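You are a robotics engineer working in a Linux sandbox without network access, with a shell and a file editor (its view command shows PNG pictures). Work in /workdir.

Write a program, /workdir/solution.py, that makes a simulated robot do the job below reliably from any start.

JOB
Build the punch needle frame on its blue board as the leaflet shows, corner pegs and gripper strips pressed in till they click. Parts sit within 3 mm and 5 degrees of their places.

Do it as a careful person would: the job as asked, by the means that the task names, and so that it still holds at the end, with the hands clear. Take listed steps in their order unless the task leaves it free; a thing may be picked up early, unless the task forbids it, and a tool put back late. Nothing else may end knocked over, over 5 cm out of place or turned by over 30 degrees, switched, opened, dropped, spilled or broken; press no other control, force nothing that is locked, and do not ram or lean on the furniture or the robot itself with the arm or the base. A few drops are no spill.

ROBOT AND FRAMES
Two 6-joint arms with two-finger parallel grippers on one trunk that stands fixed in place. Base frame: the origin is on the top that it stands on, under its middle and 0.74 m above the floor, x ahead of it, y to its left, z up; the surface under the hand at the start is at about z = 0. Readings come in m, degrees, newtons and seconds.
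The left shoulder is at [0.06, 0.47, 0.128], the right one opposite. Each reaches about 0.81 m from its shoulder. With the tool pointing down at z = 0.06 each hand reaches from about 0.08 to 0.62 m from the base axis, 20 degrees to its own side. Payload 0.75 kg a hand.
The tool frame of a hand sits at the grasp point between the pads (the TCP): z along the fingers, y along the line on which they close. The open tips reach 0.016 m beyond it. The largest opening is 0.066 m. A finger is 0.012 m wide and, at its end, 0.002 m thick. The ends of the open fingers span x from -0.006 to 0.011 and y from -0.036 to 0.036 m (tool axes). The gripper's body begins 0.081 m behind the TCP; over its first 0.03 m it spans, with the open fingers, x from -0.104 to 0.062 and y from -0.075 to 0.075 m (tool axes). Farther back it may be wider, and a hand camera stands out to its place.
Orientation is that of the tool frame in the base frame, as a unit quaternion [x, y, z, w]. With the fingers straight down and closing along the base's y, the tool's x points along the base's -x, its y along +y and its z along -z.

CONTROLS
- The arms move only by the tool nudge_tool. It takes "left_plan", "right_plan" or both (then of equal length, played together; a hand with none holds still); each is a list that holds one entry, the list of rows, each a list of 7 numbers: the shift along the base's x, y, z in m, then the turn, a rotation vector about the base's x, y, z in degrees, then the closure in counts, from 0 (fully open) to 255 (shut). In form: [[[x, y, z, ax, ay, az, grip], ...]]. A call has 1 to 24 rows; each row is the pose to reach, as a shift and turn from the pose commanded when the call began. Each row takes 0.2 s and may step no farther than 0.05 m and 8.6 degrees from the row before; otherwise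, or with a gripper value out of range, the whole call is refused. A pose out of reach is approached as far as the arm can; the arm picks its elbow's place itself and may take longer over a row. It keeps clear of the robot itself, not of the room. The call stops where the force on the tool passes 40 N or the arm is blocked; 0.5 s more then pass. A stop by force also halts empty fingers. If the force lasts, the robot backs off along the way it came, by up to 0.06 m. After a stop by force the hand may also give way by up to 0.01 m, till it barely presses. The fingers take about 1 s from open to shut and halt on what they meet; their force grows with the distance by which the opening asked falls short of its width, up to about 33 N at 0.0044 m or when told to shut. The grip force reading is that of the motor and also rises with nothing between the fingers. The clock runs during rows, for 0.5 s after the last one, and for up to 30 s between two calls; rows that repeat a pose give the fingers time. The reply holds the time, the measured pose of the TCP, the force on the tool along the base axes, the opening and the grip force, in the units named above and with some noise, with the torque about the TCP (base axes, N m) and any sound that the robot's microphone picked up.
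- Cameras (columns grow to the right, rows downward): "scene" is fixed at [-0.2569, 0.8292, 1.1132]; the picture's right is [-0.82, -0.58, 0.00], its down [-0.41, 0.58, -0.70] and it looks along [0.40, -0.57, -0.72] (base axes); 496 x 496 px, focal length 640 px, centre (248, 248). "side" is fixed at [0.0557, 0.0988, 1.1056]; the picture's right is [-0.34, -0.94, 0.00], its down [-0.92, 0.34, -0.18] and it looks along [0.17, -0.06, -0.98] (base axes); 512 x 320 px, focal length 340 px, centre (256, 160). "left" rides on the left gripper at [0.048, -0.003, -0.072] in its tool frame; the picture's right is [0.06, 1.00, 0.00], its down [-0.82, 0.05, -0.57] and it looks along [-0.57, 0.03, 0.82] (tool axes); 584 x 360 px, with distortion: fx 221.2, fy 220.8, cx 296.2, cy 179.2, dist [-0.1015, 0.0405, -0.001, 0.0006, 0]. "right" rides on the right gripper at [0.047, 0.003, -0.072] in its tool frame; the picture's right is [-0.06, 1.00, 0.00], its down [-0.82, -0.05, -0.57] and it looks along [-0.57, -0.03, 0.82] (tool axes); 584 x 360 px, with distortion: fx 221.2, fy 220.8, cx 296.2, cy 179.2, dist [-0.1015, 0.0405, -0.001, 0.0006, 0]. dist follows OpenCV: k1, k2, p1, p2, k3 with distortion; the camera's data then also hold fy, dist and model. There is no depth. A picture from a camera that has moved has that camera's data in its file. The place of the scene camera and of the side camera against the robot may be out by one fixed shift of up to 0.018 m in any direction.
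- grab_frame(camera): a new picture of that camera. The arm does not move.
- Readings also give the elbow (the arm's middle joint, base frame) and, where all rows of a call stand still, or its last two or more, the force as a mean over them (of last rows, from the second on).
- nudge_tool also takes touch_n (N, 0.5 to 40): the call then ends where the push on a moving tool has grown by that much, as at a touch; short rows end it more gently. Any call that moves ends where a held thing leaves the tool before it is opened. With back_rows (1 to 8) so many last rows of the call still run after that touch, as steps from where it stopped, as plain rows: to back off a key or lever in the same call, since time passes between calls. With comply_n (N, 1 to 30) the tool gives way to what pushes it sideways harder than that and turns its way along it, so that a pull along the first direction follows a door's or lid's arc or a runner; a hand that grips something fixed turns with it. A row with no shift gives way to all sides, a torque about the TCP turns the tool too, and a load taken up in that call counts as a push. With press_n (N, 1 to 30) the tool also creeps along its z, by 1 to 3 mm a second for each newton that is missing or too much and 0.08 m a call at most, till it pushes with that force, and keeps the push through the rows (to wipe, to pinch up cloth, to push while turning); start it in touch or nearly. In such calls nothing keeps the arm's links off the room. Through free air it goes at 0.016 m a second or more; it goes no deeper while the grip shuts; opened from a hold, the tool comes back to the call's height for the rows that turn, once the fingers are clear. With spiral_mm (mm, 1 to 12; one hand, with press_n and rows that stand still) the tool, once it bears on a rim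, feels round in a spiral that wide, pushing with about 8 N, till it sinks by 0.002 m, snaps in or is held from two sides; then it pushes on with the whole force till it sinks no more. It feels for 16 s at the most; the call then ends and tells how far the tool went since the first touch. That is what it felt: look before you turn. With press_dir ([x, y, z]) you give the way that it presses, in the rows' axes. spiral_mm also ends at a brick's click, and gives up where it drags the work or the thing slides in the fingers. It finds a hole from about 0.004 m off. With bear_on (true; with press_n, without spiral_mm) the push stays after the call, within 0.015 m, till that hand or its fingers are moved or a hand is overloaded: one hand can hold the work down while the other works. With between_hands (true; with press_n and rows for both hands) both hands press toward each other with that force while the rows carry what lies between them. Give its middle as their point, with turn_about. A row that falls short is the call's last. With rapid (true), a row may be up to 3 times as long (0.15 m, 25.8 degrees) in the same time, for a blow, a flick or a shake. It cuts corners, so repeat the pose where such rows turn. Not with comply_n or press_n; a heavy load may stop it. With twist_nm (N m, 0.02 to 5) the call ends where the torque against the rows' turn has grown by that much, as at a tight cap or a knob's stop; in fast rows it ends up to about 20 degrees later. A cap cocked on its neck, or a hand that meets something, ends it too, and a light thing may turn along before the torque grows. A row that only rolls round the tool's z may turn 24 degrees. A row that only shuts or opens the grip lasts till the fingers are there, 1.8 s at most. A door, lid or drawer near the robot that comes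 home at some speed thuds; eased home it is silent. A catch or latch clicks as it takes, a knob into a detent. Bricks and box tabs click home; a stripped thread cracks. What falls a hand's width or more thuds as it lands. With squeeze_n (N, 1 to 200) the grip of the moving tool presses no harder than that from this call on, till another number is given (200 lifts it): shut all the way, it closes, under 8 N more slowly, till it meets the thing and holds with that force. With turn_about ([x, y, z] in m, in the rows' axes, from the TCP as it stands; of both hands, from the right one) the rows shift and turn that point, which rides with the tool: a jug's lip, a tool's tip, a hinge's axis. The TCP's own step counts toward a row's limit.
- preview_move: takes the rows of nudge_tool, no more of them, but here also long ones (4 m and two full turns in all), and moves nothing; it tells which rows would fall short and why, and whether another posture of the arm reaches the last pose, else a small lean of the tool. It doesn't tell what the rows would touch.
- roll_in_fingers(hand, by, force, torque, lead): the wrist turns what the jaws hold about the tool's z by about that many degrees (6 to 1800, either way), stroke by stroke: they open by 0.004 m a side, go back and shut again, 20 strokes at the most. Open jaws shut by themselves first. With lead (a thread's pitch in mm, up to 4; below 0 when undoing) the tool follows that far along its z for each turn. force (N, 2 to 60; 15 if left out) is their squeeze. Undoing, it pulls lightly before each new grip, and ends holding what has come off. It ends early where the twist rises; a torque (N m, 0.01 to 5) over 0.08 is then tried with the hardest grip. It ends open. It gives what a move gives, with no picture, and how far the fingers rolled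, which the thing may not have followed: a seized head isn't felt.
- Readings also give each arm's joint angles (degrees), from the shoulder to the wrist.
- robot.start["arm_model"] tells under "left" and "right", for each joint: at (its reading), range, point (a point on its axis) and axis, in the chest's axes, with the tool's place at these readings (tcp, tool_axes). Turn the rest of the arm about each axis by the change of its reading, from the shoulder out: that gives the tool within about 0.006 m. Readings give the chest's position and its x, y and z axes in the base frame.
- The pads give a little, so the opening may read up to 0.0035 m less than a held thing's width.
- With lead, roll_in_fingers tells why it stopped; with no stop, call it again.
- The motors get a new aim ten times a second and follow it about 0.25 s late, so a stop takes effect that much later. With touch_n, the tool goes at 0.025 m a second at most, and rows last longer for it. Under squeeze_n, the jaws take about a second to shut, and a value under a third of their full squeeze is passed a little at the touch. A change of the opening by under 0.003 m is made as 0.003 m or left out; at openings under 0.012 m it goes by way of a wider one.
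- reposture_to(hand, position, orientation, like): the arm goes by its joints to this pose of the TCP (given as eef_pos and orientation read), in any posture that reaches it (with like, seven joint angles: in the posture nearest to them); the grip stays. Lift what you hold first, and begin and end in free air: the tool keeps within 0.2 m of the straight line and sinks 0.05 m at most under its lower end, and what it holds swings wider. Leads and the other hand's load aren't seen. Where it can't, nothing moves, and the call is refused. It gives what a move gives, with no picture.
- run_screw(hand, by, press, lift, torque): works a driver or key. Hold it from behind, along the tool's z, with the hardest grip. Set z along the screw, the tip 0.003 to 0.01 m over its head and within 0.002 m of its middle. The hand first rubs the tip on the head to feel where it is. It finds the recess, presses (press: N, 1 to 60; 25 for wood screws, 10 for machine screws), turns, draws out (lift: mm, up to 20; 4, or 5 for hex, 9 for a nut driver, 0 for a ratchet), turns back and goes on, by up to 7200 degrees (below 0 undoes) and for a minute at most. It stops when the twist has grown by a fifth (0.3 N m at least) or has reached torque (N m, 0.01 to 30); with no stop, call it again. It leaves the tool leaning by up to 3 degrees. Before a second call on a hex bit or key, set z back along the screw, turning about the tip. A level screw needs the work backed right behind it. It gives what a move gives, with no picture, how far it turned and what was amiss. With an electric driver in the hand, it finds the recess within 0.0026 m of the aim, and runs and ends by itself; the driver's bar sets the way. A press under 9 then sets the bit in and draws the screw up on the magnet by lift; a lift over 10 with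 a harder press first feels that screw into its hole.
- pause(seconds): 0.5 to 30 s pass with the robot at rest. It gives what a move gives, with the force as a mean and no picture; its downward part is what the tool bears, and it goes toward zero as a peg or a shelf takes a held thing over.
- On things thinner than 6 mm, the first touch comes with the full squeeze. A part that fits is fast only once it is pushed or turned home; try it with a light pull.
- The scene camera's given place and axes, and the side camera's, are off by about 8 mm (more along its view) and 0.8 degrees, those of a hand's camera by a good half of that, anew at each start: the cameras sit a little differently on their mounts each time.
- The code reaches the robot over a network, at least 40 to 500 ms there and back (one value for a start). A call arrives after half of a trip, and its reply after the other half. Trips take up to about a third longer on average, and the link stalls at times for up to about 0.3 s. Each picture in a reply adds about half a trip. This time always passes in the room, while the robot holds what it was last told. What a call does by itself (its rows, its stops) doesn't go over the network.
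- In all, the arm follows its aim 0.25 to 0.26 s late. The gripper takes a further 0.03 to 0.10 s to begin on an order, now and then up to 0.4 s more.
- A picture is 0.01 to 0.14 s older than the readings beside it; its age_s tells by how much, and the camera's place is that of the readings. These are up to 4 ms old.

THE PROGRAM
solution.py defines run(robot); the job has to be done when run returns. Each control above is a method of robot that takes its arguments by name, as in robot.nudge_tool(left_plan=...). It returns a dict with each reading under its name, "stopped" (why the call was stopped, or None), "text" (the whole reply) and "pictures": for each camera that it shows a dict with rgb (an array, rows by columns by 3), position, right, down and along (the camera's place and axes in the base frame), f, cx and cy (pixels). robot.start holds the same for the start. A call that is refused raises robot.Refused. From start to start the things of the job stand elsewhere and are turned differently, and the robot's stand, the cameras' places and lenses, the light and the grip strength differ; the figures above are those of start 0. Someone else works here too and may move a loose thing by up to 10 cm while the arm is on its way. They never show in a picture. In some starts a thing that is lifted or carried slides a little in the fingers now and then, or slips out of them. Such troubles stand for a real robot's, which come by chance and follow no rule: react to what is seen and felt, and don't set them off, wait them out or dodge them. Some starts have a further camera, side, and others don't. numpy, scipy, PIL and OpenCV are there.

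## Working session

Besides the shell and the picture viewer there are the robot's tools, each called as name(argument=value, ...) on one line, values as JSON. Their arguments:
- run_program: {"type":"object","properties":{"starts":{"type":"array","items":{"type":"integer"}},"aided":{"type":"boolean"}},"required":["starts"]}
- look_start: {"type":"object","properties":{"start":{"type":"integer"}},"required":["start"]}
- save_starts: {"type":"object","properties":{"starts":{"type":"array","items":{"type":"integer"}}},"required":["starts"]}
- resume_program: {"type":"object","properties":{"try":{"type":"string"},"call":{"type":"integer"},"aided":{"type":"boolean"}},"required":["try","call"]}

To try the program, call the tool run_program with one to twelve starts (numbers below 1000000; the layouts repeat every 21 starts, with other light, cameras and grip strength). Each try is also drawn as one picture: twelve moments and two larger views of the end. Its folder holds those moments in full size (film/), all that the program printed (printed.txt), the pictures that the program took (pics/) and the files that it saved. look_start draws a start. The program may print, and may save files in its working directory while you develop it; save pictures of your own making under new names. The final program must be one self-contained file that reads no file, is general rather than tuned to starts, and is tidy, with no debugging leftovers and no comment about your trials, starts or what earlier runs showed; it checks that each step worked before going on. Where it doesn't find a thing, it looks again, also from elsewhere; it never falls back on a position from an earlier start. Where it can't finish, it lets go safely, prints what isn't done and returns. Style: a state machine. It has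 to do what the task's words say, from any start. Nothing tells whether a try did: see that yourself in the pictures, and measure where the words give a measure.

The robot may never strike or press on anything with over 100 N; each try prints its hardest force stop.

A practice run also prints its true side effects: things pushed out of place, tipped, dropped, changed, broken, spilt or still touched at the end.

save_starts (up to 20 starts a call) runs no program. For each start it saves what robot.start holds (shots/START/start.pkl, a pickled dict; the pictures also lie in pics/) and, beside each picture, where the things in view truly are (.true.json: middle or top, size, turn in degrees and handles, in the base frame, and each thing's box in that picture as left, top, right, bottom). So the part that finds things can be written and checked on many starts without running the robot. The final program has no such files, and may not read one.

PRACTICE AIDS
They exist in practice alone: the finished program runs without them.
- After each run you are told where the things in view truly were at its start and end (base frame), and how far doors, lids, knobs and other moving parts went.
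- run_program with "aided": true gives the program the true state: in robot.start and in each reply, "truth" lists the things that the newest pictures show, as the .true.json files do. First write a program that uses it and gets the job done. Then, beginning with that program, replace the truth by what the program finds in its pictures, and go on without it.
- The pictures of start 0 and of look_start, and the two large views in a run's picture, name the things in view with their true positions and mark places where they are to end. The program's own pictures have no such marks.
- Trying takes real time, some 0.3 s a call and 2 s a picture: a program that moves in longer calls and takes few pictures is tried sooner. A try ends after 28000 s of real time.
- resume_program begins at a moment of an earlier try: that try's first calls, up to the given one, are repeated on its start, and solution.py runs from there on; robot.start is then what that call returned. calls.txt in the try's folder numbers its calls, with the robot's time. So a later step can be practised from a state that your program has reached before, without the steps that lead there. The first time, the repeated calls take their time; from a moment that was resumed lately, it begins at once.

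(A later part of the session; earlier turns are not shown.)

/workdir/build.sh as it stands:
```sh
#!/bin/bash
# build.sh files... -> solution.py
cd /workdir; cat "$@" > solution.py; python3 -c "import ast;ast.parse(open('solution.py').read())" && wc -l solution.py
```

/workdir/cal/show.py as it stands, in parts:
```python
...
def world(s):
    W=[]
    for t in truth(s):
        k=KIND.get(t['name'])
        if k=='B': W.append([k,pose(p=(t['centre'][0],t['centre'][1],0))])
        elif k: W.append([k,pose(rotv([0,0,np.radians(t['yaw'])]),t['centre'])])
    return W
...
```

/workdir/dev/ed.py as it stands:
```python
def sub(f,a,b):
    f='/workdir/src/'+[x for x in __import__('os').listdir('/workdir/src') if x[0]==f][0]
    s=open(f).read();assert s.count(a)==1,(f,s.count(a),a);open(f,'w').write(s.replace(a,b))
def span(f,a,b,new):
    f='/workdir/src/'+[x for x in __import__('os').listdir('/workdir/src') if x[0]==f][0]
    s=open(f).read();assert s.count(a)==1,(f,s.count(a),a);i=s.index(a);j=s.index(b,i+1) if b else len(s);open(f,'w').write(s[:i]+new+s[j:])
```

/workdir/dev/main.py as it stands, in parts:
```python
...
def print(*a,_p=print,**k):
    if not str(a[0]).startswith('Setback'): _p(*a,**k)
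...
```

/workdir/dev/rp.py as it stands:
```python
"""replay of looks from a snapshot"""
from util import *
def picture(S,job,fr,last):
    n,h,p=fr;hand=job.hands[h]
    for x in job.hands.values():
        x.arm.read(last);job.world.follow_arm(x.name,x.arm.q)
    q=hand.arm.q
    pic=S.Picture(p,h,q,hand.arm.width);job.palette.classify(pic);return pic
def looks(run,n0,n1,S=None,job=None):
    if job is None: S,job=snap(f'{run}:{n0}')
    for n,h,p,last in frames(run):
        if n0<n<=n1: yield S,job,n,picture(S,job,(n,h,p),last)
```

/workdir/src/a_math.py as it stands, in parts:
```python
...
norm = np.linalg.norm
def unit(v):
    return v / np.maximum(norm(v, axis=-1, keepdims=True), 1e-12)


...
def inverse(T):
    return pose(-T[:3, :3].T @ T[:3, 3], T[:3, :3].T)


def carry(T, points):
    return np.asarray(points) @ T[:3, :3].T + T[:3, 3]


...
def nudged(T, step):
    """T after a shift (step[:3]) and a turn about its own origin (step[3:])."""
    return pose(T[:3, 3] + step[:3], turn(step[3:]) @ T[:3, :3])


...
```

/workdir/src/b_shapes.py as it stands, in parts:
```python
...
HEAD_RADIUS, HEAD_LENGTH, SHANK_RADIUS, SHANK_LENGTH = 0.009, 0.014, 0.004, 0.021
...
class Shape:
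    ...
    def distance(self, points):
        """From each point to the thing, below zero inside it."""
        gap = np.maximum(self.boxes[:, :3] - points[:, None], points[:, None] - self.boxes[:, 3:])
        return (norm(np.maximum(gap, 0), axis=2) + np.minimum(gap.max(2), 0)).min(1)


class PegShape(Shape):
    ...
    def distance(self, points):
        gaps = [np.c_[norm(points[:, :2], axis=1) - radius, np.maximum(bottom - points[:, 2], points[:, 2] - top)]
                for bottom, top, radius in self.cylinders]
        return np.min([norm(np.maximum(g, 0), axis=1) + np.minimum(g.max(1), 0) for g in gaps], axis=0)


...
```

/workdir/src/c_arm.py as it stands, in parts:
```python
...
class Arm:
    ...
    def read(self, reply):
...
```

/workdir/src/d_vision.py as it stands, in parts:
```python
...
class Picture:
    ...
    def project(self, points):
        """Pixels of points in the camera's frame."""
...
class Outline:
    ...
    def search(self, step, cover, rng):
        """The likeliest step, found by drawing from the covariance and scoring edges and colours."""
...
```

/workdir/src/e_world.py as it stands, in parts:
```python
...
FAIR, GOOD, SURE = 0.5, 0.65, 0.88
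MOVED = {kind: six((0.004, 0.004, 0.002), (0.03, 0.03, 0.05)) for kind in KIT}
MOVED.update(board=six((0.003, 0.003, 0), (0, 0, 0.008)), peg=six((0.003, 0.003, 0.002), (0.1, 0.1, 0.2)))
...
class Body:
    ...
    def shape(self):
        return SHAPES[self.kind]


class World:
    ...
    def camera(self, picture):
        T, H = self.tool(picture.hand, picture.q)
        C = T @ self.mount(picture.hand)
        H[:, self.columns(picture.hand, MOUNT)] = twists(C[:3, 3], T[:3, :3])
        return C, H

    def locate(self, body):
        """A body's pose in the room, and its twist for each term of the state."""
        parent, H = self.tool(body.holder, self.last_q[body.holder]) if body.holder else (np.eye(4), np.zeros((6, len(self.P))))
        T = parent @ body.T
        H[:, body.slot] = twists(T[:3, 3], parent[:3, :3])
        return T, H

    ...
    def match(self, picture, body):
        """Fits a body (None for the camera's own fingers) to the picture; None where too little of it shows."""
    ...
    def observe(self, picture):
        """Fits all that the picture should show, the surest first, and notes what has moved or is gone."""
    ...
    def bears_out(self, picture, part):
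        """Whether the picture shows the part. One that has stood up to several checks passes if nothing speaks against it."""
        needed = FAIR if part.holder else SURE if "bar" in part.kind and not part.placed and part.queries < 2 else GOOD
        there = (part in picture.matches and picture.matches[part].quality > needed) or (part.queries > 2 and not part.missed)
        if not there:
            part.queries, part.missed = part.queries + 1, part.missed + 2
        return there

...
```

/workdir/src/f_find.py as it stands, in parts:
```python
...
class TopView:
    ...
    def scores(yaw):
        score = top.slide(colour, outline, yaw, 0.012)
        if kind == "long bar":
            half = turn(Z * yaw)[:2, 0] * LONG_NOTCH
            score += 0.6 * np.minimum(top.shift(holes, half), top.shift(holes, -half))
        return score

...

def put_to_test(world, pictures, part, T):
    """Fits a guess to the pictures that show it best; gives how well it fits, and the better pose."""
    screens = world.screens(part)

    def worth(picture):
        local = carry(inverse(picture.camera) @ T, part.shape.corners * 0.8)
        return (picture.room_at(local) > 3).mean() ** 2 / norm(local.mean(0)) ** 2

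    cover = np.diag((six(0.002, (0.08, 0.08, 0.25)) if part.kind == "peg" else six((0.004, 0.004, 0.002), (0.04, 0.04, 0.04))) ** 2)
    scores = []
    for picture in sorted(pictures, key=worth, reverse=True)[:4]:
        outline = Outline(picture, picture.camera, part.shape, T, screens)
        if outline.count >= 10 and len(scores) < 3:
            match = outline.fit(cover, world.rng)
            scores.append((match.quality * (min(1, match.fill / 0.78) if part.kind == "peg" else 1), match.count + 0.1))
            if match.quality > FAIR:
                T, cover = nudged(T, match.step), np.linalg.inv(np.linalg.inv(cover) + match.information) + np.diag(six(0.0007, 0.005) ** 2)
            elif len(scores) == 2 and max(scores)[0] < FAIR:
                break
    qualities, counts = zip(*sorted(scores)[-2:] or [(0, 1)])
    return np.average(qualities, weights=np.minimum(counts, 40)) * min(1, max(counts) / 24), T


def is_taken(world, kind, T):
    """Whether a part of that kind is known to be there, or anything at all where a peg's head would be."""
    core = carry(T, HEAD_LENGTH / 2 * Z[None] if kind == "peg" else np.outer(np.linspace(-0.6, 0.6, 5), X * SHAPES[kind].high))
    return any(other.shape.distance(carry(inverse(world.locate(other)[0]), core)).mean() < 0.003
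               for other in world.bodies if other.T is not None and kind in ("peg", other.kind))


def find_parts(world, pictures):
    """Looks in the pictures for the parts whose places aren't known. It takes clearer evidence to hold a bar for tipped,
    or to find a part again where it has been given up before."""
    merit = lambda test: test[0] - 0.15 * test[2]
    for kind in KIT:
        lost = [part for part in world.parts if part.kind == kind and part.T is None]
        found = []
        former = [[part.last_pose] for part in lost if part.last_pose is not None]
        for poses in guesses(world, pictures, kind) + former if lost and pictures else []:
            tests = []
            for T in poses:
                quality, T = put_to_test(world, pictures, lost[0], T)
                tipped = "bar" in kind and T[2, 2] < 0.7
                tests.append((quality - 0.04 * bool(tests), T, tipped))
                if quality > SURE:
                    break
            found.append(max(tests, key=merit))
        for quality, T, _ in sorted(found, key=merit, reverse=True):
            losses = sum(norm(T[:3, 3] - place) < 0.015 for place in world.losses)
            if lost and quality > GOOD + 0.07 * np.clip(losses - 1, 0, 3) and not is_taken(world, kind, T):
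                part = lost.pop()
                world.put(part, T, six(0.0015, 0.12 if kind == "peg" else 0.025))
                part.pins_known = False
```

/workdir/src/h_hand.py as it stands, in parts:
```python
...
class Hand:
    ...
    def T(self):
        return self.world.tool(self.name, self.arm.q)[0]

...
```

```bash
cd /workdir/dev; python3 - <<'EOF'
import glob,re
Q={}
for d in sorted(glob.glob('/workdir/runs/03[569]_*')):
    L=open(d+'/notes.txt').read().split('\n')
    for i,l in enumerate(L):
        m=re.match(r'\d+ PICK p(\d+)',l)
        if m:
            for k in L[i+1:i+4]:
                if ' look ' in k:
                    q=re.search(r' %s:([\d.]+)'%m[1],k);ok=any(' take ' in x for x in L[i+1:i+8])
                    p=int(m[1]);kind='bar' if p<5 else 'strip' if p<9 else 'peg'
                    if ok: Q.setdefault(kind,[]).append(float(q[1]) if q else 0)
                    break
for k,v in Q.items(): print(k,len(v),sorted(v)[:16])
EOF
cat > t41.py <<'EOF'
from rp import *
ims=[]
for run,n0,P in (('039_start126',485,(188,-199,20)),('039_start126',817,(607,-133,7)),('039_start136',681,(374,24,40)),('039_start136',721,(372,48,41))):
    for k,(S,job,n,pic) in enumerate(looks(run,n0,n0+30)):
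        job.world.observe(pic)
        if k>1: break
        px=pic.project(S.carry(S.inverse(pic.camera),np.array([P])/1e3))[0].round().astype(int)
        im=cv2.copyMakeBorder(pic.rgb[:,:,::-1],60,60,60,60,0)
        if 0<=px[0]<584 and 0<=px[1]<360:
            c=cv2.resize(im[px[1]:px[1]+120,px[0]:px[0]+120],None,fx=3,fy=3,interpolation=cv2.INTER_CUBIC);cv2.circle(c,(180,180),3,(0,255,255),-1);ims.append(c);break
cv2.imwrite('/workdir/v/a.png',np.hstack(ims))
EOF
OMP_NUM_THREADS=1 python3 t41.py
```

```text
bar 148 [0.35, 0.68, 0.75, 0.78, 0.8, 0.82, 0.86, 0.87, 0.88, 0.89, 0.89, 0.89, 0.9, 0.91, 0.91, 0.91]
peg 107 [0.77, 0.77, 0.79, 0.81, 0.82, 0.83, 0.83, 0.83, 0.84, 0.84, 0.84, 0.86, 0.86, 0.86, 0.87, 0.89]
strip 134 [0.76, 0.79, 0.8, 0.82, 0.86, 0.86, 0.87, 0.87, 0.87, 0.89, 0.91, 0.91, 0.91, 0.91, 0.91, 0.92]
```

View /workdir/v/a.png

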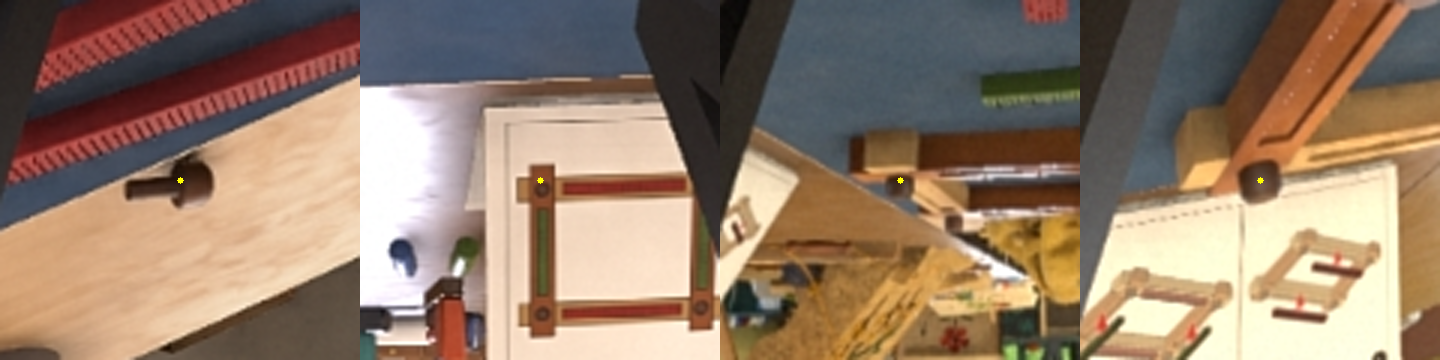

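```bash
cd /workdir/dev; pkill -f fp.py; cat > /tmp/e3.py <<'EOF'
from ed import *
sub('f','''def put_to_test(world, pictures, part, T):''','''def is_double(world, picture, T):
    """Whether a peg at T would have its head in line with that of a known one, so that the picture can't tell them apart."""
    eye, middle = picture.camera[:3, 3], Z * HEAD_LENGTH / 2
    heads = [carry(world.locate(peg)[0], middle) for peg in world.parts if peg.kind == "peg" and peg.T is not None and peg.T is not T]
    return any(norm(np.cross(unit(carry(T, middle) - eye), head - eye)) < HEAD_RADIUS for head in heads)


def put_to_test(world, pictures, part, T):''')
EOF
sed -n '/^def put_to_test/,/^def find_parts/p' ../src/f_find.py
```

```text
def put_to_test(world, pictures, part, T):
    """Fits a guess to the pictures that show it best; gives how well it fits, and the better pose."""
    screens = world.screens(part)

    def worth(picture):
        local = carry(inverse(picture.camera) @ T, part.shape.corners * 0.8)
        return (picture.room_at(local) > 3).mean() ** 2 / norm(local.mean(0)) ** 2

    cover = np.diag((six(0.002, (0.08, 0.08, 0.25)) if part.kind == "peg" else six((0.004, 0.004, 0.002), (0.04, 0.04, 0.04))) ** 2)
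    scores = []
    for picture in sorted(pictures, key=worth, reverse=True)[:4]:
        outline = Outline(picture, picture.camera, part.shape, T, screens)
        if outline.count >= 10 and len(scores) < 3:
            match = outline.fit(cover, world.rng)
            scores.append((match.quality * (min(1, match.fill / 0.78) if part.kind == "peg" else 1), match.count + 0.1))
            if match.quality > FAIR:
                T, cover = nudged(T, match.step), np.linalg.inv(np.linalg.inv(cover) + match.information) + np.diag(six(0.0007, 0.005) ** 2)
            elif len(scores) == 2 and max(scores)[0] < FAIR:
                break
    qualities, counts = zip(*sorted(scores)[-2:] or [(0, 1)])
    return np.average(qualities, weights=np.minimum(counts, 40)) * min(1, max(counts) / 24), T


def is_taken(world, kind, T):
    """Whether a part of that kind is known to be there, or anything at all where a peg's head would be."""
    core = carry(T, HEAD_LENGTH / 2 * Z[None] if kind == "peg" else np.outer(np.linspace(-0.6, 0.6, 5), X * SHAPES[kind].high))
    return any(other.shape.distance(carry(inverse(world.locate(other)[0]), core)).mean() < 0.003
               for other in world.bodies if other.T is not None and kind in ("peg", other.kind))


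def find_parts(world, pictures):
```

```bash
cd /workdir/dev; cat > /tmp/e3.py <<'EOF'
from ed import *
sub('f','''def put_to_test(world, pictures, part, T):''','''def hides_in_twin(world, picture, peg, T):
    """Whether the peg's head would be in line with another's, so that the picture can't tell the two apart."""
    eye, middle = picture.camera[:3, 3], Z * HEAD_LENGTH / 2
    twins = [other for other in world.parts if other.kind == "peg" and other.T is not None and other is not peg]
    return any(norm(np.cross(unit(carry(T, middle) - eye), carry(world.locate(twin)[0], middle) - eye)) < HEAD_RADIUS for twin in twins)


def put_to_test(world, pictures, part, T):''')
sub('f','''            scores.append((match.quality * (min(1, match.fill / 0.78) if part.kind == "peg" else 1), match.count + 0.1))
''','''            if part.kind == "peg" and hides_in_twin(world, picture, part, nudged(T, match.step)):
                continue
            scores.append((match.quality * (min(1, match.fill / 0.78) if part.kind == "peg" else 1), match.count + 0.1))
''')
sub('e','''        needed = FAIR if part.holder else SURE if "bar" in part.kind and not part.placed and part.queries < 2 else GOOD
''','''        needed = FAIR if part.holder else GOOD if part.placed or part.queries > 1 else PLAIN[part.kind]
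''')
sub('e','''MOVED = {kind''','''PLAIN = {"long bar": SURE, "short bar": SURE, "long strip": GOOD, "short strip": GOOD, "peg": 0.75}
MOVED = {kind''')
EOF
PYTHONPATH=. python3 /tmp/e3.py; export OMP_NUM_THREADS=1; (K=peg STEP=3 OFF=0 timeout 500 python3 fp.py 039_start12 039_start13 039_start14 > /tmp/fp1.txt 2>&1 &) ; cat sv.py | head -40; timeout 520 python3 sv.py 039_start142 039_start146 039_start143 039_start126 039_start137 039_start140; cat /tmp/fp1.txt
```

```text
"""sv.py RUN..: replays the survey's pictures through the present code and compares with the truth"""
from util import *
import time
KI={'long frame bar':'long bar','short frame bar':'short bar','long gripper strip':'long strip','short gripper strip':'short strip','corner peg':'peg'}
S=lib()
for d in sorted(x for p in sys.argv[1:] for x in glob.glob(f'/workdir/runs/{p}*')):
    L=readlog(d);F=frames(d);start=dict(L[0][3]);start['pictures']={h:p for n,h,p,_ in F if n==0}
    class R: pass
    R.start=start;job=S.Job(R);it=iter([f for f in F if f[0]]);t0=time.process_time()
    def snap(s):
        n,h,p,last=next(it);assert h==s.name;s.arm.read(last);s.take_readings()
        pic=S.Picture(p,h,s.arm.q,s.arm.width);s.palette.classify(pic);return pic
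    S.Hand.snap=snap;S.Hand.approach=lambda s,g:None
    job.survey();o=[]
    tr=[t for t in L[0][3].get('truth',[]) if t['name'] in KI] or [t for t in truth(int(d.split('start')[1])%21) if t['name'] in KI]
    for t in tr:
        c=lambda b:b.T[:3,3]-(.0035*b.T[:3,2] if b.kind=='peg' else 0)
        C=[(np.linalg.norm(c(b)-t['centre']),i) for i,b in enumerate(job.world.bodies) if b.kind==KI[t['name']] and b.T is not None]
        o.append('%d:%.0f'%(min(C)[1],min(C)[0]*1e3) if C else 'none')
    print(d[-12:],' '.join(sorted(o)),'lost',[i for i,b in enumerate(job.world.bodies) if b.T is None],'missed',[i for i,b in enumerate(job.world.bodies) if b.missed],'%.0fs'%(time.process_time()-t0),flush=True)
039_start126 10:6 11:7 12:7 1:6 2:7 3:6 4:6 5:7 6:6 7:7 8:7 9:6 lost [] missed [] 14s
039_start137 10:4 11:3 12:3 1:4 2:3 3:5 4:4 5:3 6:3 7:4 8:2 9:4 lost [] missed [] 12s
039_start140 10:3 11:3 12:4 1:7 2:5 3:7 4:6 5:4 6:4 7:3 8:4 9:2 lost [] missed [] 13s
039_start142 10:4 11:2 12:1 1:2 2:1 3:1 4:1 5:1 6:4 7:3 8:1 9:2 lost [] missed [] 12s
039_start143 10:10 11:8 12:10 1:9 2:8 3:8 4:8 5:10 6:10 7:9 8:9 9:10 lost [] missed [] 13s
039_start146 10:5 11:5 12:5 1:6 2:5 3:6 4:6 5:5 6:5 7:5 8:6 9:6 lost [] missed [] 13s
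tart126 817 peg 0.78 [ 607. -133.    7.] [-1.  -0.  -0.1] [8. 7. 7.] 0.78/0.86/30
039_start126 13 calls
tart136 874 peg 0.81 [ 598. -145.    7.] [-1.  0. -0.] [7. 7. 7.] 0.81/0.80/31
039_start136 14 calls
```

```bash
cd /workdir/dev; pkill -f fp.py; cat > /tmp/e4.py <<'EOF'
from ed import *
sub('f','''            if lost and quality > GOOD + 0.07 * np.clip(losses - 1, 0, 3) and not is_taken(world, kind, T):
''','''            astray = world.board.shape.distance(carry(inverse(world.board.T), T[None, :3, 3]))[0]
            if lost and quality > min(SURE, GOOD + 0.07 * max(losses - 1, 0) + 1.5 * max(astray - 0.04, 0)) and not is_taken(world, kind, T):
''')
sub('f','''    or to find a part again where it has been given up before."""''','''    and to find a part far off the board or where it has been given up before."""''')
EOF
PYTHONPATH=. python3 /tmp/e4.py; cd ..; ./build.sh src/*.py dev/log.py dev/main.py; cd dev; OMP_NUM_THREADS=1 python3 sv.py 039_start142; cat /tmp/fp1.txt
```

```text
2614 solution.py
039_start142 10:4 11:2 12:1 1:2 2:1 3:1 4:1 5:1 6:4 7:3 8:1 9:2 lost [] missed [] 12s
tart126 817 peg 0.78 [ 607. -133.    7.] [-1.  -0.  -0.1] [8. 7. 7.] 0.78/0.86/30
039_start126 13 calls
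tart136 874 peg 0.81 [ 598. -145.    7.] [-1.  0. -0.] [7. 7. 7.] 0.81/0.80/31
039_start136 14 calls
039_start137 17 calls
```

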